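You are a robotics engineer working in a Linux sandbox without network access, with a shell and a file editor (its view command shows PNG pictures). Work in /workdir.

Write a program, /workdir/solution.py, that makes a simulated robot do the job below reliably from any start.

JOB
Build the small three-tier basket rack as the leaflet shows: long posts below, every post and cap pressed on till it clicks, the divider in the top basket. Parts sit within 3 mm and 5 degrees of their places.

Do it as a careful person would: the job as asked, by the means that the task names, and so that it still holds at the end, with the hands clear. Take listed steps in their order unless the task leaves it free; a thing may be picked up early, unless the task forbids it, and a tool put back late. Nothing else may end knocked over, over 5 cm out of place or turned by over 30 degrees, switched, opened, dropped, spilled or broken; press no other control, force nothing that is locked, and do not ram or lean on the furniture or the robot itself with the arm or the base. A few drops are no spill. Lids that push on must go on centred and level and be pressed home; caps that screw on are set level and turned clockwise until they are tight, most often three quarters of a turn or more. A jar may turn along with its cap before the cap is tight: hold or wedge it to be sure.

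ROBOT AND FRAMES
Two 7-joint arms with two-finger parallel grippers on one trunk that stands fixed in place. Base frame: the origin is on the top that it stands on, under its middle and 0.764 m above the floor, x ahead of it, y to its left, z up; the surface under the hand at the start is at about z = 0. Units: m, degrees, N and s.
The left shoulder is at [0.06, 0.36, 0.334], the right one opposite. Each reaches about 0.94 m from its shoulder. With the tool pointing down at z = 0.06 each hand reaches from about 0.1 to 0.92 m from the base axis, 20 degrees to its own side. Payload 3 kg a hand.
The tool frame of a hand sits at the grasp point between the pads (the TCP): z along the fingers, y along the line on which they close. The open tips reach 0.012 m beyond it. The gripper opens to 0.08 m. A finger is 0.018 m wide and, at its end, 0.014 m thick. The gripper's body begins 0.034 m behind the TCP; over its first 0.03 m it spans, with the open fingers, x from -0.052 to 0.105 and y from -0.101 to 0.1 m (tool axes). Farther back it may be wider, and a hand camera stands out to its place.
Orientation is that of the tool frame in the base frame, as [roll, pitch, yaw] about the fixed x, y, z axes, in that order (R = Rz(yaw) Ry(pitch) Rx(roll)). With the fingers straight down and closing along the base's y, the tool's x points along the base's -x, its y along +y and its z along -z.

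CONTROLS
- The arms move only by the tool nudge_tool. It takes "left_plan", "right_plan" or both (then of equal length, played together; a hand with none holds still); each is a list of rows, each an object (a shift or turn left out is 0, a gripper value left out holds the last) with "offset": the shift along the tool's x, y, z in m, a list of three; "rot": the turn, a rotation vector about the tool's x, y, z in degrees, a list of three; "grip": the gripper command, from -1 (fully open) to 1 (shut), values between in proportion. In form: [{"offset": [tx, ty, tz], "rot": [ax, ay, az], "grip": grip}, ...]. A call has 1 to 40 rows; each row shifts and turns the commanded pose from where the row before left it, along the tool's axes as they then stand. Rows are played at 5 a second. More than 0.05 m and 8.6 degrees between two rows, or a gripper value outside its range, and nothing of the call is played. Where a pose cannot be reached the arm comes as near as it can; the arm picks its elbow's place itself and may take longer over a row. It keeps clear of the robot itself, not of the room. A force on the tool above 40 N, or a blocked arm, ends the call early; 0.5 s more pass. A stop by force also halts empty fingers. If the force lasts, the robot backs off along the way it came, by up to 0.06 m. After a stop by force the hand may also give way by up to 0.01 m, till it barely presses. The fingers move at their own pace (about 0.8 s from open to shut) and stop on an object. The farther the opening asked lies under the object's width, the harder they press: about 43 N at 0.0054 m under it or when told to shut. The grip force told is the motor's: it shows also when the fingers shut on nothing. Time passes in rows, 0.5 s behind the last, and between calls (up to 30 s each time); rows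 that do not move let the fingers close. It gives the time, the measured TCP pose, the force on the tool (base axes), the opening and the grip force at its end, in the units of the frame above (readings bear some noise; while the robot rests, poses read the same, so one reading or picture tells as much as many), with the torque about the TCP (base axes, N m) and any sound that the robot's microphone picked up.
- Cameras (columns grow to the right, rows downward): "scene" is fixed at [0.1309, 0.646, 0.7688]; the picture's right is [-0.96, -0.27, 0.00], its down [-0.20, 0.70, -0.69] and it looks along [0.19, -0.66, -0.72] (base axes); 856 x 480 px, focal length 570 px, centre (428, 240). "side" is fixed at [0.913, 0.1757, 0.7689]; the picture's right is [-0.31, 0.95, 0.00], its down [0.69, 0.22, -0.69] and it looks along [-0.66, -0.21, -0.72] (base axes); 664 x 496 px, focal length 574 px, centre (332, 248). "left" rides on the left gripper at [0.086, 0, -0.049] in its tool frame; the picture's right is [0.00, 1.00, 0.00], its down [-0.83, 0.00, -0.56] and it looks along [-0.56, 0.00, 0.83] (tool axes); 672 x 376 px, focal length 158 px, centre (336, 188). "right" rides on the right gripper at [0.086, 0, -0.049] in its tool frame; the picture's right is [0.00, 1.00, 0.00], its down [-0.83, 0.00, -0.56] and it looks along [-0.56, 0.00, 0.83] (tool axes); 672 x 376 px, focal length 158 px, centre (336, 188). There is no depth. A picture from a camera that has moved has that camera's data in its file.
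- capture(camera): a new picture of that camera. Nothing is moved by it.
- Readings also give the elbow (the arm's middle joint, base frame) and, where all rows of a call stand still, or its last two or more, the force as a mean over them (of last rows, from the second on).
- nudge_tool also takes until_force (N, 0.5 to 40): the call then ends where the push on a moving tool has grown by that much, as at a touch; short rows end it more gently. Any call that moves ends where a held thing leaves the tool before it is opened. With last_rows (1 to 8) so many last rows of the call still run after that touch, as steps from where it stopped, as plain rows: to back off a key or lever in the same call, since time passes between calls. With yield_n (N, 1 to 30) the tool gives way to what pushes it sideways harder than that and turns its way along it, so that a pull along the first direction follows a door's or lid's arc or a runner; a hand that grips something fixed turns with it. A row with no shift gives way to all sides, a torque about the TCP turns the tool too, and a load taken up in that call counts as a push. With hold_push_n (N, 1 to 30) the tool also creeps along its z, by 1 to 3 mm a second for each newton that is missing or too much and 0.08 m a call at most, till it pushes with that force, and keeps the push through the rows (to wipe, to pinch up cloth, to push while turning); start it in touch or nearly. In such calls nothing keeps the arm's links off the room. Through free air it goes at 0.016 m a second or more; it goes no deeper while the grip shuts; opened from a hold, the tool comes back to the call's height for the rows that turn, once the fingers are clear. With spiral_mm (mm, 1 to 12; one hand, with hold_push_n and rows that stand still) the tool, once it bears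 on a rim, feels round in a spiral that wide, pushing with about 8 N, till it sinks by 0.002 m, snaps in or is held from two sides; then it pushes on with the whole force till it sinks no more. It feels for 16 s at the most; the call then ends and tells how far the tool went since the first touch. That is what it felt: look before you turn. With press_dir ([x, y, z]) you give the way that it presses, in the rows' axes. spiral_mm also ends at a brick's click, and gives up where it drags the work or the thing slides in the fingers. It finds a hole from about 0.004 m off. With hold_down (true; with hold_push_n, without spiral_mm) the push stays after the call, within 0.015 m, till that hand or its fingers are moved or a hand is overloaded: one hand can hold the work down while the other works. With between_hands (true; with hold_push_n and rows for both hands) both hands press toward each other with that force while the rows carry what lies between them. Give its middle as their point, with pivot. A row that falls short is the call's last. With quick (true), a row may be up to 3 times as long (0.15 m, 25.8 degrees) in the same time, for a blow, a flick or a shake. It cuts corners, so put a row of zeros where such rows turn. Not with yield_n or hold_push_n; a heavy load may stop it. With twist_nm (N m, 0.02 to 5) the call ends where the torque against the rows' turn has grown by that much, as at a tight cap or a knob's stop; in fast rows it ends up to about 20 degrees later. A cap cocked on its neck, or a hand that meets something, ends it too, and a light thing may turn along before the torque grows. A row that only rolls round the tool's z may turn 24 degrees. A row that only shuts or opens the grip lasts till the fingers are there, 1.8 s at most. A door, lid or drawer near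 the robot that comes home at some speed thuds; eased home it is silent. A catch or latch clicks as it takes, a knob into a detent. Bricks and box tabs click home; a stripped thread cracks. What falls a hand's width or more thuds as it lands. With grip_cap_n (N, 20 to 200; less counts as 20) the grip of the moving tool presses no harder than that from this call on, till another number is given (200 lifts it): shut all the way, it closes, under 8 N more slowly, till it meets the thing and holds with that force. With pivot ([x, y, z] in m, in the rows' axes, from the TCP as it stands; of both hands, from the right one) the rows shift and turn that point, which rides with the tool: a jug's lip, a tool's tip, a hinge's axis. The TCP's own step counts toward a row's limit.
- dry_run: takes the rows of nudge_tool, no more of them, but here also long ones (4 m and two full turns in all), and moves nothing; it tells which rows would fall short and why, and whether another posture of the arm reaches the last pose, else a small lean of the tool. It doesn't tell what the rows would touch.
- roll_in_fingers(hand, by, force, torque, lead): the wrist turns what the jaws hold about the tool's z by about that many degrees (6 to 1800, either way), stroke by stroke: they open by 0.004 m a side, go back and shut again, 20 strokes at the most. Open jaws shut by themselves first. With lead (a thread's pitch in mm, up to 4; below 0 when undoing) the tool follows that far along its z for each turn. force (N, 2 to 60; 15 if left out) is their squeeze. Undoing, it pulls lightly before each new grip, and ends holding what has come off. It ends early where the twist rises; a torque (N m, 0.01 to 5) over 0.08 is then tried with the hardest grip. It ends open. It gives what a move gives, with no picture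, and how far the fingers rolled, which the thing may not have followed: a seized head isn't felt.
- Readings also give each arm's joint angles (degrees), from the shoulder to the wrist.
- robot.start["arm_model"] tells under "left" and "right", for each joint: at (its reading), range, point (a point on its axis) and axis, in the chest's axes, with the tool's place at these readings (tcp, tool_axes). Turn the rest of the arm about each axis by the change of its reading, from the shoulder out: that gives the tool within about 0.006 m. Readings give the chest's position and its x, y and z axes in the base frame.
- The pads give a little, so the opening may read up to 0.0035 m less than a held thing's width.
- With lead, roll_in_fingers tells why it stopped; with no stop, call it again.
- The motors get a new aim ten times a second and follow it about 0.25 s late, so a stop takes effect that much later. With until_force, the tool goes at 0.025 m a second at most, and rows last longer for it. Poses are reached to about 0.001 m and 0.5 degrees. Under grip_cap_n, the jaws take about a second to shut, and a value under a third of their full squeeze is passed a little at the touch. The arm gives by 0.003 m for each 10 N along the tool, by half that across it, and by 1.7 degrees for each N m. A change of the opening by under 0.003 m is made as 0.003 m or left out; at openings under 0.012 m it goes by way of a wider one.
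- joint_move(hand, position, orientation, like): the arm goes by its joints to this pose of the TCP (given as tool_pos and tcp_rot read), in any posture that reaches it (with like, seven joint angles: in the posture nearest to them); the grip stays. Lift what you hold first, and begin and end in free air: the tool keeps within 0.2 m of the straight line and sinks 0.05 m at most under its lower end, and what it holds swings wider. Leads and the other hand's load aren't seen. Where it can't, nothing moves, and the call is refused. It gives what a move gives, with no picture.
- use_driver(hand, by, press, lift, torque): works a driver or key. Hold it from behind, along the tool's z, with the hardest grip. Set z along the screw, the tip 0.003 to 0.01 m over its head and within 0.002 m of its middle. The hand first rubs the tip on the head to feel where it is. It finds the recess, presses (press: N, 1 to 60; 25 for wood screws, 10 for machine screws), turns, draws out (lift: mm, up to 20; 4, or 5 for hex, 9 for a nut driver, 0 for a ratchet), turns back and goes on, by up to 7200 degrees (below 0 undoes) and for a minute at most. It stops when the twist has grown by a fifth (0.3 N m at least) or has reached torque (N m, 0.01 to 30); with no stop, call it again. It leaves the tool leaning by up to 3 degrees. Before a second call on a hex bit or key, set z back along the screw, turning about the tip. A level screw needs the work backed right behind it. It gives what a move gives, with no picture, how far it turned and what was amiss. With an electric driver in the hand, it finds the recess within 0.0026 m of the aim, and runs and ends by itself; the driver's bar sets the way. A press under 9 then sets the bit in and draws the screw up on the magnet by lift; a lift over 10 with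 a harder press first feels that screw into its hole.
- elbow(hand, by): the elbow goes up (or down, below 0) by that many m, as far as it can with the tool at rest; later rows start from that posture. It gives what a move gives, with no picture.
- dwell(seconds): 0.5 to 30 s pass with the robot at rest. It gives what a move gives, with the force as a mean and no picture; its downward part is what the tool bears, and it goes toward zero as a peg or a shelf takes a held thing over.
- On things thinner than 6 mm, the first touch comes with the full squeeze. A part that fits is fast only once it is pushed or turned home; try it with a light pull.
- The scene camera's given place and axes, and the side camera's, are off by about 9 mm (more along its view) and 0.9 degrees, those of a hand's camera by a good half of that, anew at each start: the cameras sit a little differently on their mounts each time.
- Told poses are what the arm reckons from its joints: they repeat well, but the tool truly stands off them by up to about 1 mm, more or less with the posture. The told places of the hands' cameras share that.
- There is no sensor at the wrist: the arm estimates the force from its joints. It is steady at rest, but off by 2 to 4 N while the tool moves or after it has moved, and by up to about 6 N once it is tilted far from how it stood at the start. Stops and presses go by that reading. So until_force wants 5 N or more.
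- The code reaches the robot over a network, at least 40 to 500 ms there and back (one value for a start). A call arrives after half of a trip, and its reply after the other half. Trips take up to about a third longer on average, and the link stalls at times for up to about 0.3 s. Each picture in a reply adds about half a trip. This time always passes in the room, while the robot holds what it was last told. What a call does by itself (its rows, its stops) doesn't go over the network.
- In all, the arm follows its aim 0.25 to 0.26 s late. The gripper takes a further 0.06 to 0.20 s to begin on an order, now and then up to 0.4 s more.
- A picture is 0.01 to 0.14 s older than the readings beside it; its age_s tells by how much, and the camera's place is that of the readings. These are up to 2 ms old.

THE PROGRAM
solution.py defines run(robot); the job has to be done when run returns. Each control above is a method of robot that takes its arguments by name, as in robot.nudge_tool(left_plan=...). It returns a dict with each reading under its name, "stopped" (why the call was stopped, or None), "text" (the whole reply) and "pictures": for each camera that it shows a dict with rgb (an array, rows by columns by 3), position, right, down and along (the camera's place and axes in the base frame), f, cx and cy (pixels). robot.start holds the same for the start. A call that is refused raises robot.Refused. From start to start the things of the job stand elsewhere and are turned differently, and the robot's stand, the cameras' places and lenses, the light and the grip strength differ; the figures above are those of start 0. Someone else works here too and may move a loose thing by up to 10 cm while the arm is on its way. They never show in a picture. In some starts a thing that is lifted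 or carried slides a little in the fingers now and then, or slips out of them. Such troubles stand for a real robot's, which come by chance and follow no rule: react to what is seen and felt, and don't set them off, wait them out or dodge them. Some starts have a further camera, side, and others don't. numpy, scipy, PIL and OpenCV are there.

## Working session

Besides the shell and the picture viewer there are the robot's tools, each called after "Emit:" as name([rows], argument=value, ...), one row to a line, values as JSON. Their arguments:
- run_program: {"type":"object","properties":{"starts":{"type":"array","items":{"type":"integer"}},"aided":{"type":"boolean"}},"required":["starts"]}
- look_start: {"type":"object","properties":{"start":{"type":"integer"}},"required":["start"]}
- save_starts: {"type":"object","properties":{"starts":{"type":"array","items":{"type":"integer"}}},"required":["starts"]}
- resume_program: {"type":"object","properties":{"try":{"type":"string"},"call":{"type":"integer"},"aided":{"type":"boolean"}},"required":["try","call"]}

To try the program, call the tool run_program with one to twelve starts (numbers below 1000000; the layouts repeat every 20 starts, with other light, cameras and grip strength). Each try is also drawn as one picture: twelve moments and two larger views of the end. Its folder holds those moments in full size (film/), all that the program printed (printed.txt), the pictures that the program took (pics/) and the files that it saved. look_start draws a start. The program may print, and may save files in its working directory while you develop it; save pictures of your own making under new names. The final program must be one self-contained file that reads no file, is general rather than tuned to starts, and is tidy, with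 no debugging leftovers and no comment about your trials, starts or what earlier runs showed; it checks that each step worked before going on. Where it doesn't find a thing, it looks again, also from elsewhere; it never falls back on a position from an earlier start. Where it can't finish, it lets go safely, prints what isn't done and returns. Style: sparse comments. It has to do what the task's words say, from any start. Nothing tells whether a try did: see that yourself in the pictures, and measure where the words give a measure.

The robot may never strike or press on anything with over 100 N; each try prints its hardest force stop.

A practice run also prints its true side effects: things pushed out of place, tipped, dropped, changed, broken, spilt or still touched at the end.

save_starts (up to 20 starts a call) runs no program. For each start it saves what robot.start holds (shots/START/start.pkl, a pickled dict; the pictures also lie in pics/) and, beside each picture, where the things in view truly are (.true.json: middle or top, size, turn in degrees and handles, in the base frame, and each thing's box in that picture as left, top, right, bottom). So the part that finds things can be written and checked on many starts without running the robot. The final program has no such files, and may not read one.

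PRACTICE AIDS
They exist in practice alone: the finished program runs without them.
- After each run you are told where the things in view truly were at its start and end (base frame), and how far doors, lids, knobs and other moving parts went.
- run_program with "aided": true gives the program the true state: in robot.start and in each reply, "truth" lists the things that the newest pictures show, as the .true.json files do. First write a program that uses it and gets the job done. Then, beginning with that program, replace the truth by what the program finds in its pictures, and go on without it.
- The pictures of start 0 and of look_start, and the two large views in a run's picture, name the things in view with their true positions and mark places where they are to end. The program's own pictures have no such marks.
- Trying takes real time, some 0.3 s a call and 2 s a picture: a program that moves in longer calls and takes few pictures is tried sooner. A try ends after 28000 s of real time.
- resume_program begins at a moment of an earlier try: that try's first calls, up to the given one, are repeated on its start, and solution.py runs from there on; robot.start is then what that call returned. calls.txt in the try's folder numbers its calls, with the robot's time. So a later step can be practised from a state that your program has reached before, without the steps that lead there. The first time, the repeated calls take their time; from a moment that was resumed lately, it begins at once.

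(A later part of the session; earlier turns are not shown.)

Emit:
run_program(starts=[0,2,12,16,9,18])

```text
start 0: the program ran to its end; ended at 111 s after 70 calls; force stops 0; side effects: none; picture: runs/007_start0/film.png
truly, at the start (base frame, m): small footed basket middle [0.31, 0.02, 0.041], turned -90.0 degrees; small basket middle [0.41, 0.265, 0.032], turned -90.0 degrees; small basket middle [0.41, -0.225, 0.032], turned -90.0 degrees; basket divider middle [0.45, -0.04, 0.035], turned -90.0 degrees; long post middle [0.26, 0.185, 0.06], turned -90.0 degrees; long post middle [0.26, 0.235, 0.06], turned -90.0 degrees; long post middle [0.26, 0.285, 0.06], turned -90.0 degrees; long post middle [0.26, 0.335, 0.06], turned -90.0 degrees; short post middle [0.26, -0.145, 0.05], turned -90.0 degrees; short post middle [0.26, -0.195, 0.05], turned -90.0 degrees; short post middle [0.26, -0.245, 0.05], turned -90.0 degrees; short post middle [0.26, -0.295, 0.05], turned -90.0 degrees; post cap middle [0.43, -0.087, 0.02], turned 64.0 degrees; post cap middle [0.505, 0.167, 0.02], turned 63.0 degrees; post cap middle [0.479, 0.107, 0.02], turned -170.0 degrees; post cap middle [0.306, 0.217, 0.02], turned -78.0 degrees
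truly, at the end (base frame, m): small footed basket middle [0.31, 0.02, 0.041], turned -90.0 degrees; small basket middle [0.41, 0.265, 0.032], turned -90.0 degrees; small basket middle [0.41, -0.225, 0.032], turned -90.0 degrees; basket divider middle [0.45, -0.04, 0.035], turned -90.0 degrees; long post middle [0.26, 0.185, 0.06], turned -90.0 degrees; long post middle [0.26, 0.235, 0.06], turned -90.0 degrees; long post middle [0.26, 0.285, 0.06], turned -90.0 degrees; long post middle [0.26, 0.335, 0.06], turned -90.0 degrees; short post middle [0.26, -0.145, 0.05], turned -90.0 degrees; short post middle [0.26, -0.195, 0.05], turned -90.0 degrees; short post middle [0.26, -0.245, 0.05], turned -90.0 degrees; short post middle [0.26, -0.295, 0.05], turned -90.0 degrees; post cap middle [0.43, -0.087, 0.02], turned 64.0 degrees; post cap middle [0.505, 0.167, 0.02], turned 63.0 degrees; post cap middle [0.479, 0.107, 0.02], turned -170.0 degrees; post cap middle [0.306, 0.217, 0.02], turned -78.0 degrees
left [ 33.5  31.6  31.7  99.5 -19.6  54.4 103. ] [ 45.  29.  18. 100. -11.  53.  98.] [21.]
left [ 18.   40.3  52.   97.9 -36.2  60.2  -7.7] [ 45.  29.  18. 100. -11.  53. -22.] [70.]
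left [   8.3   52.8   68.1   96.7  -52.7   68.5 -119.7] [  45.   29.   18.  100.  -11.   53. -142.] [67.]
left [ -36.9   42.5   85.5  137.8  -56.1   54.3 -122.2] [  37.    3.   12.  142.   -1.   35. -160.] [32.]
left [-30.5  17.   77.9 140.8 -26.8  38.9 -21.7] [ 37.   3.  12. 142.  -1.  35. -40.] [32.]
left [ -8.6   5.9  57.1 141.9  -8.4  35.3  85.1] [ 37.   3.  12. 142.  -1.  35.  80.] [32.]
left [-16.4  27.5  60.2 124.6  -3.1  63.1  47.3] [ 37.  15.   5. 124.  20.  66.  30.] [50.]
left [-17.8 -12.1  76.6 153.5  -3.5  21.6  62.4] [ 35.  -3.  20. 152. -28.  25.  80.] [22.]
[[0.1, -0.3, 0.2], [0.0, -0.3, -0.4], [-0.1, -0.3, 0.2], [-0.3, 0.4, 0.2], [-0.2, -0.5, -0.3], [0.4, 0.3, 0.2]]
[[-0.1, -0.5, -0.0], [-0.1, -0.5, -0.1], [0.4, 0.8, -0.1], [-0.1, -0.6, 0.3], [-0.2, 0.3, -0.3], [-0.3, 0.3, 0.3]]
[[0.3, -1.1, 0.0], [0.0, 0.1, -0.1], [0.2, 0.1, -0.1], [0.0, 0.1, 0.4], [0.1, 0.1, -0.1], [0.1, 0.1, -0.1]]
[[0.5, -0.5, 0.1], [0.3, -0.4, -0.0], [-0.8, 0.4, 0.0], [0.2, 0.5, 0.0], [0.3, -0.3, 0.0], [-0.5, -0.6, -0.0]]
right [ 33.3  32.   32.1  99.2 -20.2  54.7 103.4] [ 45.  29.  18. 100. -11.  53.  98.] [21.]
right [ 17.7  40.4  52.3  98.2 -36.5  59.7  -7.6] [ 45.  29.  18. 100. -11.  53. -22.] [70.]
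right [   7.9   53.9   69.    96.5  -53.8   69.1 -119.5] [  45.   29.   18.  100.  -11.   53. -142.] [67.]
right [ -36.5   42.9   85.3  137.5  -56.3   54.8 -122. ] [  37.    3.   12.  142.   -1.   35. -160.] [32.]
right [-30.6  18.1  77.8 140.6 -28.7  39.1 -20.2] [ 37.   3.  12. 142.  -1.  35. -40.] [32.]
right [ -8.6   6.1  57.1 141.8  -9.   35.3  85.9] [ 37.   3.  12. 142.  -1.  35.  80.] [32.]
right [-16.1  27.8  60.  124.3  -3.4  63.3  47.6] [ 37.  15.   5. 124.  20.  66.  30.] [50.]
right [-18.2 -12.1  77.1 153.6  -3.   21.2  62.2] [ 35.  -3.  20. 152. -28.  25.  80.] [22.]

start 2: the program ran to its end; ended at 119 s after 70 calls; force stops 0; side effects: none; picture: runs/007_start2/film.png
truly, at the start (base frame, m): small footed basket middle [0.302, 0.019, 0.041], turned -92.0 degrees; small basket middle [0.408, 0.262, 0.032], turned -92.0 degrees; small basket middle [0.436, -0.24, 0.032], turned 11.0 degrees; basket divider middle [0.44, -0.044, 0.035], turned -92.0 degrees; long post middle [0.256, 0.186, 0.06], turned -92.0 degrees; long post middle [0.258, 0.236, 0.06], turned -92.0 degrees; long post middle [0.259, 0.286, 0.06], turned -92.0 degrees; long post middle [0.26, 0.336, 0.06], turned -92.0 degrees; short post middle [0.247, -0.144, 0.05], turned -92.0 degrees; short post middle [0.246, -0.194, 0.05], turned -92.0 degrees; short post middle [0.244, -0.244, 0.05], turned -92.0 degrees; short post middle [0.243, -0.294, 0.05], turned -92.0 degrees; post cap middle [0.296, 0.181, 0.02], turned -32.0 degrees; post cap middle [0.41, -0.096, 0.02], turned 139.0 degrees; post cap middle [0.414, 0.038, 0.02], turned -11.0 degrees; post cap middle [0.471, -0.103, 0.02], turned -71.0 degrees
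truly, at the end (base frame, m): small footed basket middle [0.302, 0.019, 0.041], turned -92.0 degrees; small basket middle [0.408, 0.262, 0.032], turned -92.0 degrees; small basket middle [0.436, -0.24, 0.032], turned 11.0 degrees; basket divider middle [0.44, -0.044, 0.035], turned -92.0 degrees; long post middle [0.256, 0.186, 0.06], turned -92.0 degrees; long post middle [0.258, 0.236, 0.06], turned -92.0 degrees; long post middle [0.259, 0.286, 0.06], turned -92.0 degrees; long post middle [0.26, 0.336, 0.06], turned -92.0 degrees; short post middle [0.247, -0.144, 0.05], turned -92.0 degrees; short post middle [0.246, -0.194, 0.05], turned -92.0 degrees; short post middle [0.244, -0.244, 0.05], turned -92.0 degrees; short post middle [0.243, -0.294, 0.05], turned -92.0 degrees; post cap middle [0.296, 0.181, 0.02], turned -32.0 degrees; post cap middle [0.41, -0.096, 0.02], turned 139.0 degrees; post cap middle [0.414, 0.038, 0.02], turned -11.0 degrees; post cap middle [0.471, -0.103, 0.02], turned -71.0 degrees
left [ 30.7  32.6  35.2  99.4 -22.   55.  104.3] [ 45.  29.  18. 100. -11.  53.  98.] [21.]
left [ 16.   41.9  54.7  98.1 -38.6  60.8  -6.3] [ 45.  29.  18. 100. -11.  53. -22.] [70.]
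left [   7.5   54.9   70.3   96.5  -55.2   70.1 -118.7] [  45.   29.   18.  100.  -11.   53. -142.] [67.]
left [ -37.1   47.1   86.5  137.4  -60.    57.9 -119.8] [  37.    3.   12.  142.   -1.   35. -160.] [32.]
left [-32.9  21.7  80.2 140.4 -34.   40.9 -16.6] [ 37.   3.  12. 142.  -1.  35. -40.] [32.]
left [-12.3   6.4  60.7 142.   -9.9  35.1  86.3] [ 37.   3.  12. 142.  -1.  35.  80.] [32.]
left [-18.6  29.6  62.6 124.4  -5.6  63.4  49.5] [ 37.  15.   5. 124.  20.  66.  30.] [50.]
left [-18.4 -13.8  77.9 153.7   1.3  21.4  58.9] [ 35.  -3.  20. 152. -28.  25.  80.] [22.]
[[0.8, -0.4, 0.3], [-0.3, -0.5, -0.2], [-0.4, 0.4, -0.2], [0.0, 0.2, 0.1], [0.1, 0.3, 0.1], [0.1, -0.8, 0.1]]
[[0.4, -0.9, 0.2], [0.3, 0.3, 0.1], [-0.4, 0.1, -0.4], [-0.3, 0.2, 0.1], [0.5, 0.1, 0.1], [0.1, 0.4, 0.1]]
[[0.3, -0.3, 0.1], [0.4, -0.1, 0.0], [0.4, -0.1, 0.0], [-0.6, -0.4, -0.0], [-0.3, 0.3, 0.0], [0.2, 0.4, 0.0]]
[[0.1, -0.2, 0.2], [0.1, -0.4, 0.1], [0.0, -0.4, 0.1], [-0.2, 1.0, -0.4], [0.5, -0.4, 0.1], [0.0, -0.5, 0.1]]
right [ 33.7  31.8  31.7  99.2 -20.   54.8 103.2] [ 45.  29.  18. 100. -11.  53.  98.] [21.]
right [ 17.7  40.5  52.3  98.1 -36.3  59.9  -7.8] [ 45.  29.  18. 100. -11.  53. -22.] [70.]
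right [   8.4   52.8   68.1   96.7  -52.7   68.3 -119.6] [  45.   29.   18.  100.  -11.   53. -142.] [67.]
right [ -36.6   42.5   85.4  137.6  -55.8   54.5 -122.2] [  37.    3.   12.  142.   -1.   35. -160.] [32.]
right [-30.   17.   77.4 140.8 -26.8  38.7 -21.8] [ 37.   3.  12. 142.  -1.  35. -40.] [32.]
right [ -9.1   5.9  57.7 141.9  -8.8  35.1  85.5] [ 37.   3.  12. 142.  -1.  35.  80.] [32.]
right [-16.1  27.9  60.1 124.1  -3.3  63.6  47.4] [ 37.  15.   5. 124.  20.  66.  30.] [50.]
right [-17.5 -12.3  76.5 153.5  -2.4  21.5  61.9] [ 35.  -3.  20. 152. -28.  25.  80.] [22.]

start 12: the program ran to its end; ended at 129 s after 70 calls; force stops 0; side effects: none; picture: runs/007_start12/film.png
truly, at the start (base frame, m): small footed basket middle [0.31, 0.02, 0.041], turned -90.0 degrees; small basket middle [0.4, 0.309, 0.032], turned 176.0 degrees; small basket middle [0.415, -0.237, 0.032], turned 83.0 degrees; basket divider middle [0.45, -0.04, 0.035], turned -90.0 degrees; long post middle [0.26, 0.185, 0.06], turned -90.0 degrees; long post middle [0.26, 0.235, 0.06], turned -90.0 degrees; long post middle [0.26, 0.285, 0.06], turned -90.0 degrees; long post middle [0.26, 0.335, 0.06], turned -90.0 degrees; short post middle [0.26, -0.145, 0.05], turned -90.0 degrees; short post middle [0.26, -0.195, 0.05], turned -90.0 degrees; short post middle [0.26, -0.245, 0.05], turned -90.0 degrees; short post middle [0.26, -0.295, 0.05], turned -90.0 degrees; post cap middle [0.381, 0.177, 0.02], turned -21.0 degrees; post cap middle [0.332, 0.205, 0.02], turned 40.0 degrees; post cap middle [0.514, 0.185, 0.02], turned -83.0 degrees; post cap middle [0.488, -0.088, 0.02], turned 153.0 degrees
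truly, at the end (base frame, m): small footed basket middle [0.31, 0.02, 0.041], turned -90.0 degrees; small basket middle [0.4, 0.309, 0.032], turned 176.0 degrees; small basket middle [0.415, -0.237, 0.032], turned 83.0 degrees; basket divider middle [0.45, -0.04, 0.035], turned -90.0 degrees; long post middle [0.26, 0.185, 0.06], turned -90.0 degrees; long post middle [0.26, 0.235, 0.06], turned -90.0 degrees; long post middle [0.26, 0.285, 0.06], turned -90.0 degrees; long post middle [0.26, 0.335, 0.06], turned -90.0 degrees; short post middle [0.26, -0.145, 0.05], turned -90.0 degrees; short post middle [0.26, -0.195, 0.05], turned -90.0 degrees; short post middle [0.26, -0.245, 0.05], turned -90.0 degrees; short post middle [0.26, -0.295, 0.05], turned -90.0 degrees; post cap middle [0.381, 0.177, 0.02], turned -21.0 degrees; post cap middle [0.332, 0.205, 0.02], turned 40.0 degrees; post cap middle [0.514, 0.185, 0.02], turned -83.0 degrees; post cap middle [0.488, -0.088, 0.02], turned 153.0 degrees
left [ 31.3  32.7  34.7  98.9 -21.8  55.6 104.4] [ 45.  29.  18. 100. -11.  53.  98.] [21.]
left [ 16.4  41.8  54.3  97.8 -38.4  60.8  -6.3] [ 45.  29.  18. 100. -11.  53. -22.] [70.]
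left [   7.6   54.9   70.2   96.2  -55.1   70.3 -118.8] [  45.   29.   18.  100.  -11.   53. -142.] [67.]
left [ -37.    46.2   86.3  137.3  -58.9   57.3 -120.5] [  37.    3.   12.  142.   -1.   35. -160.] [32.]
left [-32.9  21.6  80.2 140.3 -33.2  40.8 -17.1] [ 37.   3.  12. 142.  -1.  35. -40.] [32.]
left [-12.9   6.6  61.3 141.8  -9.9  35.6  86.4] [ 37.   3.  12. 142.  -1.  35.  80.] [32.]
left [-18.4  29.5  62.5 124.2  -5.5  63.6  49.3] [ 37.  15.   5. 124.  20.  66.  30.] [50.]
left [-19.4 -14.9  79.5 153.4   4.3  21.9  56.9] [ 35.  -3.  20. 152. -28.  25.  80.] [22.]
[[0.2, 0.1, 0.0], [0.3, -0.3, 0.1], [0.3, -0.1, -0.0], [-0.7, -0.2, 0.1], [0.4, 0.8, -0.5], [-0.2, -0.3, 0.0]]
[[-0.1, -0.1, 0.1], [0.0, -0.1, 0.0], [0.0, -0.1, 0.0], [0.1, 0.1, 0.0], [0.5, 0.0, 0.0], [0.7, 0.3, 0.0]]
[[0.9, 0.1, -0.1], [-0.6, 0.1, -0.2], [-0.3, 0.1, 0.3], [0.5, -0.7, 0.0], [-0.2, 0.6, 0.0], [-0.3, 0.5, 0.1]]
[[-0.2, -0.4, 0.0], [0.3, 0.9, -0.1], [0.2, -0.4, -0.1], [0.1, -0.3, 0.4], [0.1, -0.3, -0.1], [0.1, 0.8, -0.1]]
right [ 33.7  31.7  31.8  99.2 -20.   54.9 103.3] [ 45.  29.  18. 100. -11.  53.  98.] [21.]
right [ 17.6  40.2  52.4  98.5 -36.5  59.6  -7.3] [ 45.  29.  18. 100. -11.  53. -22.] [70.]
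right [   8.2   53.    68.4   96.7  -52.8   68.5 -119.7] [  45.   29.   18.  100.  -11.   53. -142.] [67.]
right [ -36.8   42.7   85.5  137.7  -56.3   54.6 -122. ] [  37.    3.   12.  142.   -1.   35. -160.] [32.]
right [-30.3  17.   77.8 140.8 -27.3  38.9 -21.1] [ 37.   3.  12. 142.  -1.  35. -40.] [32.]
right [ -8.9   5.8  57.4 142.   -8.5  35.2  85.5] [ 37.   3.  12. 142.  -1.  35.  80.] [32.]
right [-16.3  27.7  60.3 124.4  -3.1  63.3  47.4] [ 37.  15.   5. 124.  20.  66.  30.] [50.]
right [-18.2 -12.9  77.4 153.6  -1.3  21.3  60.7] [ 35.  -3.  20. 152. -28.  25.  80.] [22.]

start 16: the program ran to its end; ended at 115 s after 70 calls; force stops 0; side effects: none; picture: runs/007_start16/film.png
truly, at the start (base frame, m): small footed basket middle [0.267, -0.032, 0.041], turned -90.0 degrees; small basket middle [0.371, 0.201, 0.032], turned -100.0 degrees; small basket middle [0.367, -0.277, 0.032], turned -90.0 degrees; basket divider middle [0.407, -0.092, 0.035], turned -90.0 degrees; long post middle [0.216, 0.133, 0.06], turned -90.0 degrees; long post middle [0.216, 0.183, 0.06], turned -90.0 degrees; long post middle [0.216, 0.233, 0.06], turned -90.0 degrees; long post middle [0.216, 0.283, 0.06], turned -90.0 degrees; short post middle [0.217, -0.197, 0.05], turned -90.0 degrees; short post middle [0.217, -0.247, 0.05], turned -90.0 degrees; short post middle [0.217, -0.297, 0.05], turned -90.0 degrees; short post middle [0.217, -0.347, 0.05], turned -90.0 degrees; post cap middle [0.459, -0.01, 0.02], turned -122.0 degrees; post cap middle [0.257, 0.13, 0.02], turned -82.0 degrees; post cap middle [0.433, 0.068, 0.02], turned -90.0 degrees; post cap middle [0.461, -0.2, 0.02], turned 176.0 degrees
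truly, at the end (base frame, m): small footed basket middle [0.267, -0.032, 0.041], turned -90.0 degrees; small basket middle [0.371, 0.201, 0.032], turned -100.0 degrees; small basket middle [0.367, -0.277, 0.032], turned -90.0 degrees; basket divider middle [0.407, -0.092, 0.035], turned -90.0 degrees; long post middle [0.216, 0.133, 0.06], turned -90.0 degrees; long post middle [0.216, 0.183, 0.06], turned -90.0 degrees; long post middle [0.216, 0.233, 0.06], turned -90.0 degrees; long post middle [0.216, 0.283, 0.06], turned -90.0 degrees; short post middle [0.217, -0.197, 0.05], turned -90.0 degrees; short post middle [0.217, -0.247, 0.05], turned -90.0 degrees; short post middle [0.217, -0.297, 0.05], turned -90.0 degrees; short post middle [0.217, -0.347, 0.05], turned -90.0 degrees; post cap middle [0.459, -0.01, 0.02], turned -122.0 degrees; post cap middle [0.257, 0.13, 0.02], turned -82.0 degrees; post cap middle [0.433, 0.068, 0.02], turned -90.0 degrees; post cap middle [0.461, -0.2, 0.02], turned 176.0 degrees
left [ 31.8  32.5  34.1  99.  -21.5  55.5 104.1] [ 45.  29.  18. 100. -11.  53.  98.] [21.]
left [ 16.8  41.4  53.9  97.9 -38.   60.7  -6.5] [ 45.  29.  18. 100. -11.  53. -22.] [70.]
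left [   8.1   53.8   69.2   96.3  -53.8   69.7 -119.2] [  45.   29.   18.  100.  -11.   53. -142.] [67.]
left [ -37.    45.6   86.2  137.3  -58.3   56.8 -120.9] [  37.    3.   12.  142.   -1.   35. -160.] [32.]
left [-32.2  20.1  79.5 140.4 -31.3  40.2 -18.5] [ 37.   3.  12. 142.  -1.  35. -40.] [32.]
left [-11.8   6.3  60.4 141.9  -9.4  35.4  86.3] [ 37.   3.  12. 142.  -1.  35.  80.] [32.]
left [-17.7  28.8  61.7 124.4  -4.6  63.4  48.7] [ 37.  15.   5. 124.  20.  66.  30.] [50.]
left [-19.5 -14.1  79.3 153.4   2.4  21.7  58.2] [ 35.  -3.  20. 152. -28.  25.  80.] [22.]
[[0.6, -0.6, 0.3], [0.2, 1.0, -0.2], [-0.1, -0.2, -0.3], [-0.1, -0.2, 0.2], [-0.1, -0.2, 0.2], [-0.2, -0.1, -0.3]]
[[0.7, 0.3, -0.0], [-0.3, 0.2, -0.1], [-0.3, -0.8, -0.1], [0.4, 0.1, 0.4], [-0.6, 0.1, -0.1], [0.3, 0.3, -0.1]]
[[0.6, 0.2, 0.1], [-0.6, 0.1, 0.0], [0.2, -0.9, -0.1], [0.4, 0.4, 0.0], [0.1, 0.2, 0.0], [0.2, 0.2, 0.0]]
[[0.9, 0.2, -0.0], [-0.6, 0.4, -0.0], [-0.3, -0.4, -0.0], [0.8, -0.5, -0.0], [-0.1, 0.2, -0.0], [-0.3, 0.4, -0.0]]
right [ 27.2  34.1  39.6  99.2 -25.5  55.9 106.4] [ 45.  29.  18. 100. -11.  53.  98.] [21.]
right [ 13.2  45.1  59.1  97.5 -43.   62.9  -4. ] [ 45.  29.  18. 100. -11.  53. -22.] [70.]
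right [   6.3   57.9   73.1   96.2  -58.3   72.3 -117.4] [  45.   29.   18.  100.  -11.   53. -142.] [67.]
right [ -37.3   52.2   87.5  136.8  -63.5   61.9 -118.1] [  37.    3.   12.  142.   -1.   35. -160.] [32.]
right [-34.6  28.7  82.  139.1 -42.1  45.2 -11.2] [ 37.   3.  12. 142.  -1.  35. -40.] [32.]
right [-17.9   8.   66.2 141.8 -13.2  35.7  88.7] [ 37.   3.  12. 142.  -1.  35.  80.] [32.]
right [-22.2  33.5  66.6 124.3 -10.   63.9  52.8] [ 37.  15.   5. 124.  20.  66.  30.] [50.]
right [-58.4   6.7 111.9 150.8 -40.5  28.7  88.4] [ 35.  -3.  20. 152. -28.  25.  80.] [22.]

start 9: the program ran to its end; ended at 127 s after 70 calls; force stops 0; side effects: none; picture: runs/007_start9/film.png
truly, at the start (base frame, m): small footed basket middle [0.31, 0.02, 0.041], turned -90.0 degrees; small basket middle [0.41, 0.265, 0.032], turned -90.0 degrees; small basket middle [0.422, -0.245, 0.032], turned 12.0 degrees; basket divider middle [0.45, -0.04, 0.035], turned -90.0 degrees; long post middle [0.26, 0.185, 0.06], turned -90.0 degrees; long post middle [0.26, 0.235, 0.06], turned -90.0 degrees; long post middle [0.26, 0.285, 0.06], turned -90.0 degrees; long post middle [0.26, 0.335, 0.06], turned -90.0 degrees; short post middle [0.26, -0.145, 0.05], turned -90.0 degrees; short post middle [0.26, -0.195, 0.05], turned -90.0 degrees; short post middle [0.26, -0.245, 0.05], turned -90.0 degrees; short post middle [0.26, -0.295, 0.05], turned -90.0 degrees; post cap middle [0.439, -0.079, 0.02], turned -120.0 degrees; post cap middle [0.333, -0.106, 0.02], turned 122.0 degrees; post cap middle [0.449, 0.103, 0.02], turned 158.0 degrees; post cap middle [0.3, 0.179, 0.02], turned 54.0 degrees
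truly, at the end (base frame, m): small footed basket middle [0.31, 0.02, 0.041], turned -90.0 degrees; small basket middle [0.41, 0.265, 0.032], turned -90.0 degrees; small basket middle [0.422, -0.245, 0.032], turned 12.0 degrees; basket divider middle [0.45, -0.04, 0.035], turned -90.0 degrees; long post middle [0.26, 0.185, 0.06], turned -90.0 degrees; long post middle [0.26, 0.235, 0.06], turned -90.0 degrees; long post middle [0.26, 0.285, 0.06], turned -90.0 degrees; long post middle [0.26, 0.335, 0.06], turned -90.0 degrees; short post middle [0.26, -0.145, 0.05], turned -90.0 degrees; short post middle [0.26, -0.195, 0.05], turned -90.0 degrees; short post middle [0.26, -0.245, 0.05], turned -90.0 degrees; short post middle [0.26, -0.295, 0.05], turned -90.0 degrees; post cap middle [0.439, -0.079, 0.02], turned -120.0 degrees; post cap middle [0.333, -0.106, 0.02], turned 122.0 degrees; post cap middle [0.449, 0.103, 0.02], turned 158.0 degrees; post cap middle [0.3, 0.179, 0.02], turned 54.0 degrees
left [ 26.   35.   41.3  98.7 -27.   56.9 107.5] [ 45.  29.  18. 100. -11.  53.  98.] [21.]
left [ 13.2  45.4  59.4  97.3 -43.5  63.5  -3.7] [ 45.  29.  18. 100. -11.  53. -22.] [70.]
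left [   6.3   58.3   73.4   95.8  -58.5   72.8 -117.5] [  45.   29.   18.  100.  -11.   53. -142.] [67.]
left [ -37.3   52.1   87.6  136.7  -63.2   61.8 -118.2] [  37.    3.   12.  142.   -1.   35. -160.] [32.]
left [-34.8  29.4  82.4 139.1 -42.9  45.6 -10.3] [ 37.   3.  12. 142.  -1.  35. -40.] [32.]
left [-19.    8.4  67.3 141.7 -12.9  35.9  88.6] [ 37.   3.  12. 142.  -1.  35.  80.] [32.]
left [-22.2  33.9  66.8 124.2 -10.5  64.1  53. ] [ 37.  15.   5. 124.  20.  66.  30.] [50.]
left [-59.    7.1 112.5 151.  -41.2  28.6  89.3] [ 35.  -3.  20. 152. -28.  25.  80.] [22.]
[[0.2, 0.2, 0.1], [0.2, 0.2, 0.1], [-0.2, -0.6, -0.3], [-0.3, 0.2, 0.1], [0.4, -0.4, 0.1], [0.4, 0.8, 0.1]]
[[0.1, 0.4, 0.1], [0.2, -0.2, 0.0], [0.3, -0.2, -0.0], [0.1, -0.1, -0.0], [0.2, 0.0, -0.0], [-0.3, 0.2, -0.0]]
[[0.6, -0.2, -0.1], [-0.3, -0.4, -0.2], [0.2, 0.9, 0.3], [-0.4, -0.3, -0.1], [0.4, 0.0, 0.0], [0.0, -0.2, 0.0]]
[[0.0, -0.8, 0.1], [0.5, 0.7, -0.0], [-0.5, -0.5, -0.0], [0.5, 0.0, 0.0], [0.2, 1.2, -0.0], [-0.1, -0.5, -0.0]]
right [ 33.7  31.7  31.8  99.3 -20.2  54.7 103.2] [ 45.  29.  18. 100. -11.  53.  98.] [21.]
right [ 17.9  40.4  52.2  98.1 -36.5  59.9  -7.4] [ 45.  29.  18. 100. -11.  53. -22.] [70.]
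right [   8.3   52.8   68.1   96.8  -52.6   68.3 -119.7] [  45.   29.   18.  100.  -11.   53. -142.] [67.]
right [ -36.9   42.4   85.4  137.8  -55.9   54.  -122.2] [  37.    3.   12.  142.   -1.   35. -160.] [32.]
right [-30.7  17.4  78.  140.8 -27.6  38.8 -21.1] [ 37.   3.  12. 142.  -1.  35. -40.] [32.]
right [ -8.9   5.8  57.5 141.9  -8.4  35.2  85.5] [ 37.   3.  12. 142.  -1.  35.  80.] [32.]
right [-16.3  27.8  60.3 124.3  -3.1  63.4  47.6] [ 37.  15.   5. 124.  20.  66.  30.] [50.]
right [-18.2 -12.8  77.3 153.6  -1.7  21.5  61.1] [ 35.  -3.  20. 152. -28.  25.  80.] [22.]

start 18: the program ran to its end; ended at 112 s after 70 calls; force stops 0; side effects: none; picture: runs/007_start18/film.png
truly, at the start (base frame, m): small footed basket middle [0.31, 0.07, 0.041], turned -90.0 degrees; small basket middle [0.41, 0.315, 0.032], turned -90.0 degrees; small basket middle [0.441, -0.181, 0.032], turned 28.0 degrees; basket divider middle [0.45, 0.01, 0.035], turned -90.0 degrees; long post middle [0.26, 0.235, 0.06], turned -90.0 degrees; long post middle [0.26, 0.285, 0.06], turned -90.0 degrees; long post middle [0.26, 0.335, 0.06], turned -90.0 degrees; long post middle [0.26, 0.385, 0.06], turned -90.0 degrees; short post middle [0.26, -0.095, 0.05], turned -90.0 degrees; short post middle [0.26, -0.145, 0.05], turned -90.0 degrees; short post middle [0.26, -0.195, 0.05], turned -90.0 degrees; short post middle [0.26, -0.245, 0.05], turned -90.0 degrees; post cap middle [0.415, 0.086, 0.02], turned -149.0 degrees; post cap middle [0.42, -0.026, 0.02], turned -130.0 degrees; post cap middle [0.442, 0.174, 0.02], turned 44.0 degrees; post cap middle [0.486, 0.086, 0.02], turned -19.0 degrees
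truly, at the end (base frame, m): small footed basket middle [0.31, 0.07, 0.041], turned -90.0 degrees; small basket middle [0.41, 0.315, 0.032], turned -90.0 degrees; small basket middle [0.441, -0.181, 0.032], turned 28.0 degrees; basket divider middle [0.45, 0.01, 0.035], turned -90.0 degrees; long post middle [0.26, 0.235, 0.06], turned -90.0 degrees; long post middle [0.26, 0.285, 0.06], turned -90.0 degrees; long post middle [0.26, 0.335, 0.06], turned -90.0 degrees; long post middle [0.26, 0.385, 0.06], turned -90.0 degrees; short post middle [0.26, -0.095, 0.05], turned -90.0 degrees; short post middle [0.26, -0.145, 0.05], turned -90.0 degrees; short post middle [0.26, -0.195, 0.05], turned -90.0 degrees; short post middle [0.26, -0.245, 0.05], turned -90.0 degrees; post cap middle [0.415, 0.086, 0.02], turned -149.0 degrees; post cap middle [0.42, -0.026, 0.02], turned -130.0 degrees; post cap middle [0.442, 0.174, 0.02], turned 44.0 degrees; post cap middle [0.486, 0.086, 0.02], turned -19.0 degrees
left [ 27.6  34.3  39.2  98.8 -25.5  56.3 106.6] [ 45.  29.  18. 100. -11.  53.  98.] [21.]
left [ 13.2  45.3  59.3  97.5 -43.4  62.9  -3.9] [ 45.  29.  18. 100. -11.  53. -22.] [70.]
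left [   6.3   58.1   73.2   96.2  -58.6   72.3 -117.2] [  45.   29.   18.  100.  -11.   53. -142.] [67.]
left [ -37.2   51.8   87.3  136.7  -63.2   61.6 -118.1] [  37.    3.   12.  142.   -1.   35. -160.] [32.]
left [-34.7  29.   82.1 139.2 -42.7  45.2 -10.5] [ 37.   3.  12. 142.  -1.  35. -40.] [32.]
left [-17.1   7.9  65.3 141.8 -12.3  35.5  88.2] [ 37.   3.  12. 142.  -1.  35.  80.] [32.]
left [-21.6  33.3  66.1 124.1 -10.   63.9  52.7] [ 37.  15.   5. 124.  20.  66.  30.] [50.]
left [-58.2   6.9 111.7 151.  -41.4  28.5  89.3] [ 35.  -3.  20. 152. -28.  25.  80.] [22.]
[[0.2, -0.1, 0.2], [0.2, 0.1, -0.4], [0.3, 0.1, 0.1], [-0.2, -0.1, 0.1], [0.0, 0.1, 0.1], [-0.1, 0.2, 0.1]]
[[0.0, -0.1, -0.0], [0.0, -0.2, -0.1], [0.2, -0.1, -0.1], [0.0, 0.2, 0.3], [0.0, 0.3, -0.3], [0.0, 0.2, 0.2]]
[[0.0, 0.0, -0.1], [0.0, 0.2, -0.1], [-0.1, -0.8, 0.3], [-0.1, 0.8, -0.3], [0.3, -0.1, 0.2], [0.2, -0.2, 0.1]]
[[0.5, -0.3, -0.0], [-0.4, -0.1, -0.0], [-0.5, -0.3, -0.0], [0.6, 0.7, -0.0], [-0.5, 0.1, -0.0], [0.6, -0.4, -0.1]]
right [ 35.1  31.3  30.1  99.2 -18.5  54.8 102.4] [ 45.  29.  18. 100. -11.  53.  98.] [21.]
right [ 19.7  38.8  49.5  98.4 -33.9  58.9  -8.9] [ 45.  29.  18. 100. -11.  53. -22.] [70.]
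right [   9.4   51.2   66.3   96.5  -50.5   67.6 -120.7] [  45.   29.   18.  100.  -11.   53. -142.] [67.]
right [ -36.4   39.5   84.8  138.   -53.1   52.3 -123.8] [  37.    3.   12.  142.   -1.   35. -160.] [32.]
right [-28.4  14.2  76.  141.2 -22.6  37.6 -24.4] [ 37.   3.  12. 142.  -1.  35. -40.] [32.]
right [ -6.9   5.5  55.6 141.9  -7.9  35.2  85.1] [ 37.   3.  12. 142.  -1.  35.  80.] [32.]
right [-14.8  26.2  58.5 124.6  -1.6  62.8  46.2] [ 37.  15.   5. 124.  20.  66.  30.] [50.]
right [-15.8 -11.   74.2 153.4  -5.6  21.8  63.9] [ 35.  -3.  20. 152. -28.  25.  80.] [22.]
```

```bash
cd /workdir && ls && cat src/a_model.py
```

```text
base.py
exp.py
geo.py
k0.npy
mont.py
pics
runs
shots
solution.py
src
start0
summ.py
t1.py
t2.py
t3.py
t4.py
t4b.py
t5.py
t6.py
t7.py
t8.py
v
x0.npy
"""Builds the three-tier basket rack: posts, baskets, caps and divider, guided by the hand cameras."""
import cv2
import numpy as np
from scipy import ndimage
from scipy.spatial import ConvexHull
from scipy.spatial.transform import Rotation

# Sizes of the parts (m). A basket's origin is the middle of its rim's top, x along its length;
# the others have theirs in the middle of their foot.
BOARD_Z = 0.009
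RIM = (0.100, 0.068)
MOUTH = (0.0911, 0.0594, 0.0324)
CORNERS = [(x, y) for x in (-0.088, 0.088) for y in (-0.056, 0.056)]
BASKET_HEIGHT, FOOTED_HEIGHT, BOSS, FLOOR = 0.046, 0.051, 0.012, 0.0025
WALL_SLOPE = 10.0
PEG, SPIGOT, PEG_RADIUS, POST_RADIUS = 0.012, 0.024, 0.005, 0.008
LENGTH = {'long post': 0.102, 'short post': 0.082, 'cap': 0.022, 'divider': 0.052}
CAP_RADIUS = 0.0095
KIT = {'footed basket': 1, 'basket': 2, 'long post': 4, 'short post': 4, 'cap': 4, 'divider': 1}
UP = np.array([0.0, 0.0, 1.0])


def turn(axis, degrees):
    return Rotation.from_euler(axis, degrees, degrees=True).as_matrix()


def pose(position=(0, 0, 0), rotation=np.eye(3)):
    T = np.eye(4)
    T[:3, :3], T[:3, 3] = rotation, position
    return T


def inverse(T):
    return pose(-T[:3, :3].T @ T[:3, 3], T[:3, :3].T)


def apply(T, points):
    return np.asarray(points) @ T[:3, :3].T + T[:3, 3]


def shifted(T, by):
    return pose(T[:3, 3] + by, T[:3, :3])


def raised(T, by):
    return shifted(T, UP * by)


def difference(A, B):
    """Shift and rotation vector (rad) that take B to A."""
    return np.r_[A[:3, 3] - B[:3, 3], Rotation.from_matrix(A[:3, :3] @ B[:3, :3].T).as_rotvec()]


def displaced(T, step):
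    return pose(T[:3, 3] + step[:3], Rotation.from_rotvec(step[3:]).as_matrix() @ T[:3, :3])


def lean(T):
    return np.degrees(np.arccos(np.clip(T[2, 2], -1, 1)))


def heading(T):
    return np.degrees(np.arctan2(T[1, 0], T[0, 0]))


def unit(v):
    return v / (np.linalg.norm(v, axis=-1, keepdims=True) + 1e-12)


def pointing(yaw, pitch=0.0, roll=0.0):
    """Tool axes: fingers down, then leant about the closing line (pitch) and across it (roll)."""
    return turn('z', yaw) @ turn('y', pitch) @ turn('x', roll) @ np.diag([-1.0, 1.0, -1.0])


class Solid:
    """A convex piece: its faces, and points along its edges with the two faces that meet there."""

    def __init__(self, vertices, spacing=0.002):
        vertices = np.asarray(vertices, float)
        hull = ConvexHull(vertices)
        self.vertices = vertices[hull.vertices]
        self.faces = hull.equations[np.unique(hull.equations.round(5), axis=0, return_index=True)[1]]
        self.centre = (vertices.min(0) + vertices.max(0)) / 2
        self.radius = np.linalg.norm(vertices - self.centre, axis=1).max()
        rows = []
        for i, (corners, others) in enumerate(zip(hull.simplices, hull.neighbors)):
            for k, j in enumerate(others):
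                first, second = hull.equations[i, :3], hull.equations[j, :3]
                if j > i and first @ second < 0.9999:
                    a, b = vertices[np.delete(corners, k)]
                    rows += [np.r_[p, step, first, second] for p, step in along(a, b, spacing)]
        self.edges = np.array(rows).reshape(-1, 4, 3)

    def entry(self, eye, rays):
        """How far along each ray it is entered (in ray lengths); inf for a miss."""
        out = np.full(len(rays), np.inf)
        near = np.linalg.norm(np.cross(unit(rays), self.centre - eye), axis=1) < self.radius
        if near.any():
            rate = rays[near] @ self.faces[:, :3].T
            t = -(self.faces[:, :3] @ eye + self.faces[:, 3]) / np.where(abs(rate) < 1e-12, 1e-12, rate)
            enter, leave = np.where(rate < 0, t, 0).max(1), np.where(rate >= 0, t, np.inf).min(1)
            out[near] = np.where(enter < leave, enter, np.inf)
        return out


def along(a, b, spacing):
    n = int(np.ceil(np.linalg.norm(b - a) / spacing))
    return [(a + (b - a) * (i + 0.5) / n, (b - a) / n) for i in range(n)]


def lathe(profile, x=0.0, y=0.0, sides=32):
    angles = np.arange(sides) * 2 * np.pi / sides
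    return [(x + r * np.cos(a), y + r * np.sin(a), z) for r, z in profile for a in angles]


def octagon(a, b, cut, z):
    half = [(a, b - cut), (a - cut, b), (cut - a, b), (-a, b - cut)]
    return [(s * x, s * y, z) for s in (1, -1) for x, y in half]


def box(low, high):
    return [(x, y, z) for x in (low[0], high[0]) for y in (low[1], high[1]) for z in (low[2], high[2])]


def pin(z, top, x=0.0, y=0.0):
    return Solid(lathe([(PEG_RADIUS, z), (PEG_RADIUS, top - 0.001), (PEG_RADIUS - 0.001, top)], x, y))


class Shape:
    def __init__(self, kind):
        self.pink = 'basket' in kind
        self.creases = np.zeros((0, 2, 3))
        if self.pink:
            rim = [(0.010, 0.0), (0.012, -0.002), (0.012, -0.007)]
            self.solids = [Solid([p for c in CORNERS for p in lathe(rim, *c)], 0.003),
                           Solid(octagon(0.0936, 0.0619, 0.0335, -0.002)
                                 + octagon(0.0855, 0.0538, 0.029, -BASKET_HEIGHT), 0.004)]
            if kind == 'footed basket':
                self.solids += [pin(0, PEG, *c) for c in CORNERS]
            mouth = np.array(octagon(*MOUTH, 0.0))
            self.creases = np.array([e for a, b in zip(mouth, np.roll(mouth, -1, 0)) for e in along(a, b, 0.003)[1:-1]])
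            self.height = FOOTED_HEIGHT if kind == 'footed basket' else BASKET_HEIGHT
        elif kind == 'cap':
            dome = [(CAP_RADIUS * np.cos(a), 0.0140 + 0.008 * np.sin(a)) for a in np.radians([0, 20, 40, 60, 80])]
            self.solids = [Solid(lathe([(CAP_RADIUS, 0)] + dome, sides=24))]
        elif kind == 'divider':
            self.solids = [Solid([(s * x, y, z) for x, z in outline for s in (-1, 1) for y in (-0.0015, 0.0015)])
                           for outline in ([(0.049, 0), (0.056, 0.040)], [(0.017, 0.040), (0.013, LENGTH[kind])])]
        else:
            shoulder = LENGTH[kind] - SPIGOT
            self.solids = [Solid(lathe([(POST_RADIUS, 0), (POST_RADIUS, shoulder)])), pin(shoulder, LENGTH[kind])]
        self.vertices = np.vstack([s.vertices for s in self.solids])


SHAPES = {kind: Shape(kind) for kind in KIT}


class Part:
    def __init__(self, kind, T):
        self.kind, self.shape, self.T = kind, SHAPES[kind], T

    @property
    def middle(self):
        return apply(self.T, (self.shape.vertices.min(0) + self.shape.vertices.max(0)) / 2)

    @property
    def span(self):
        z = apply(self.T, self.shape.vertices)[:, 2]
        return z.min(), z.max()


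HAND = [((-0.020, -0.101, -0.060), (0.020, 0.101, -0.034)), ((-0.033, -0.104, -0.130), (0.033, 0.104, -0.058)),
        ((-0.053, -0.018, -0.086), (-0.025, 0.018, -0.043)), ((0.064, -0.022, -0.105), (0.114, 0.022, -0.046)),
        ((0.025, -0.008, -0.102), (0.070, 0.008, -0.068)), ((-0.045, -0.090, -0.160), (0.045, 0.045, -0.100))]


def finger_boxes(opening):
    h = opening / 2
    one = [((-0.010, h, -0.008), (0.010, h + 0.015, 0.012)),
           ((-0.011, h + 0.009, -0.036), (0.011, h + 0.027, -0.012))]
    return one + [((a[0], -b[1], a[2]), (b[0], -a[1], b[2])) for a, b in one]
```

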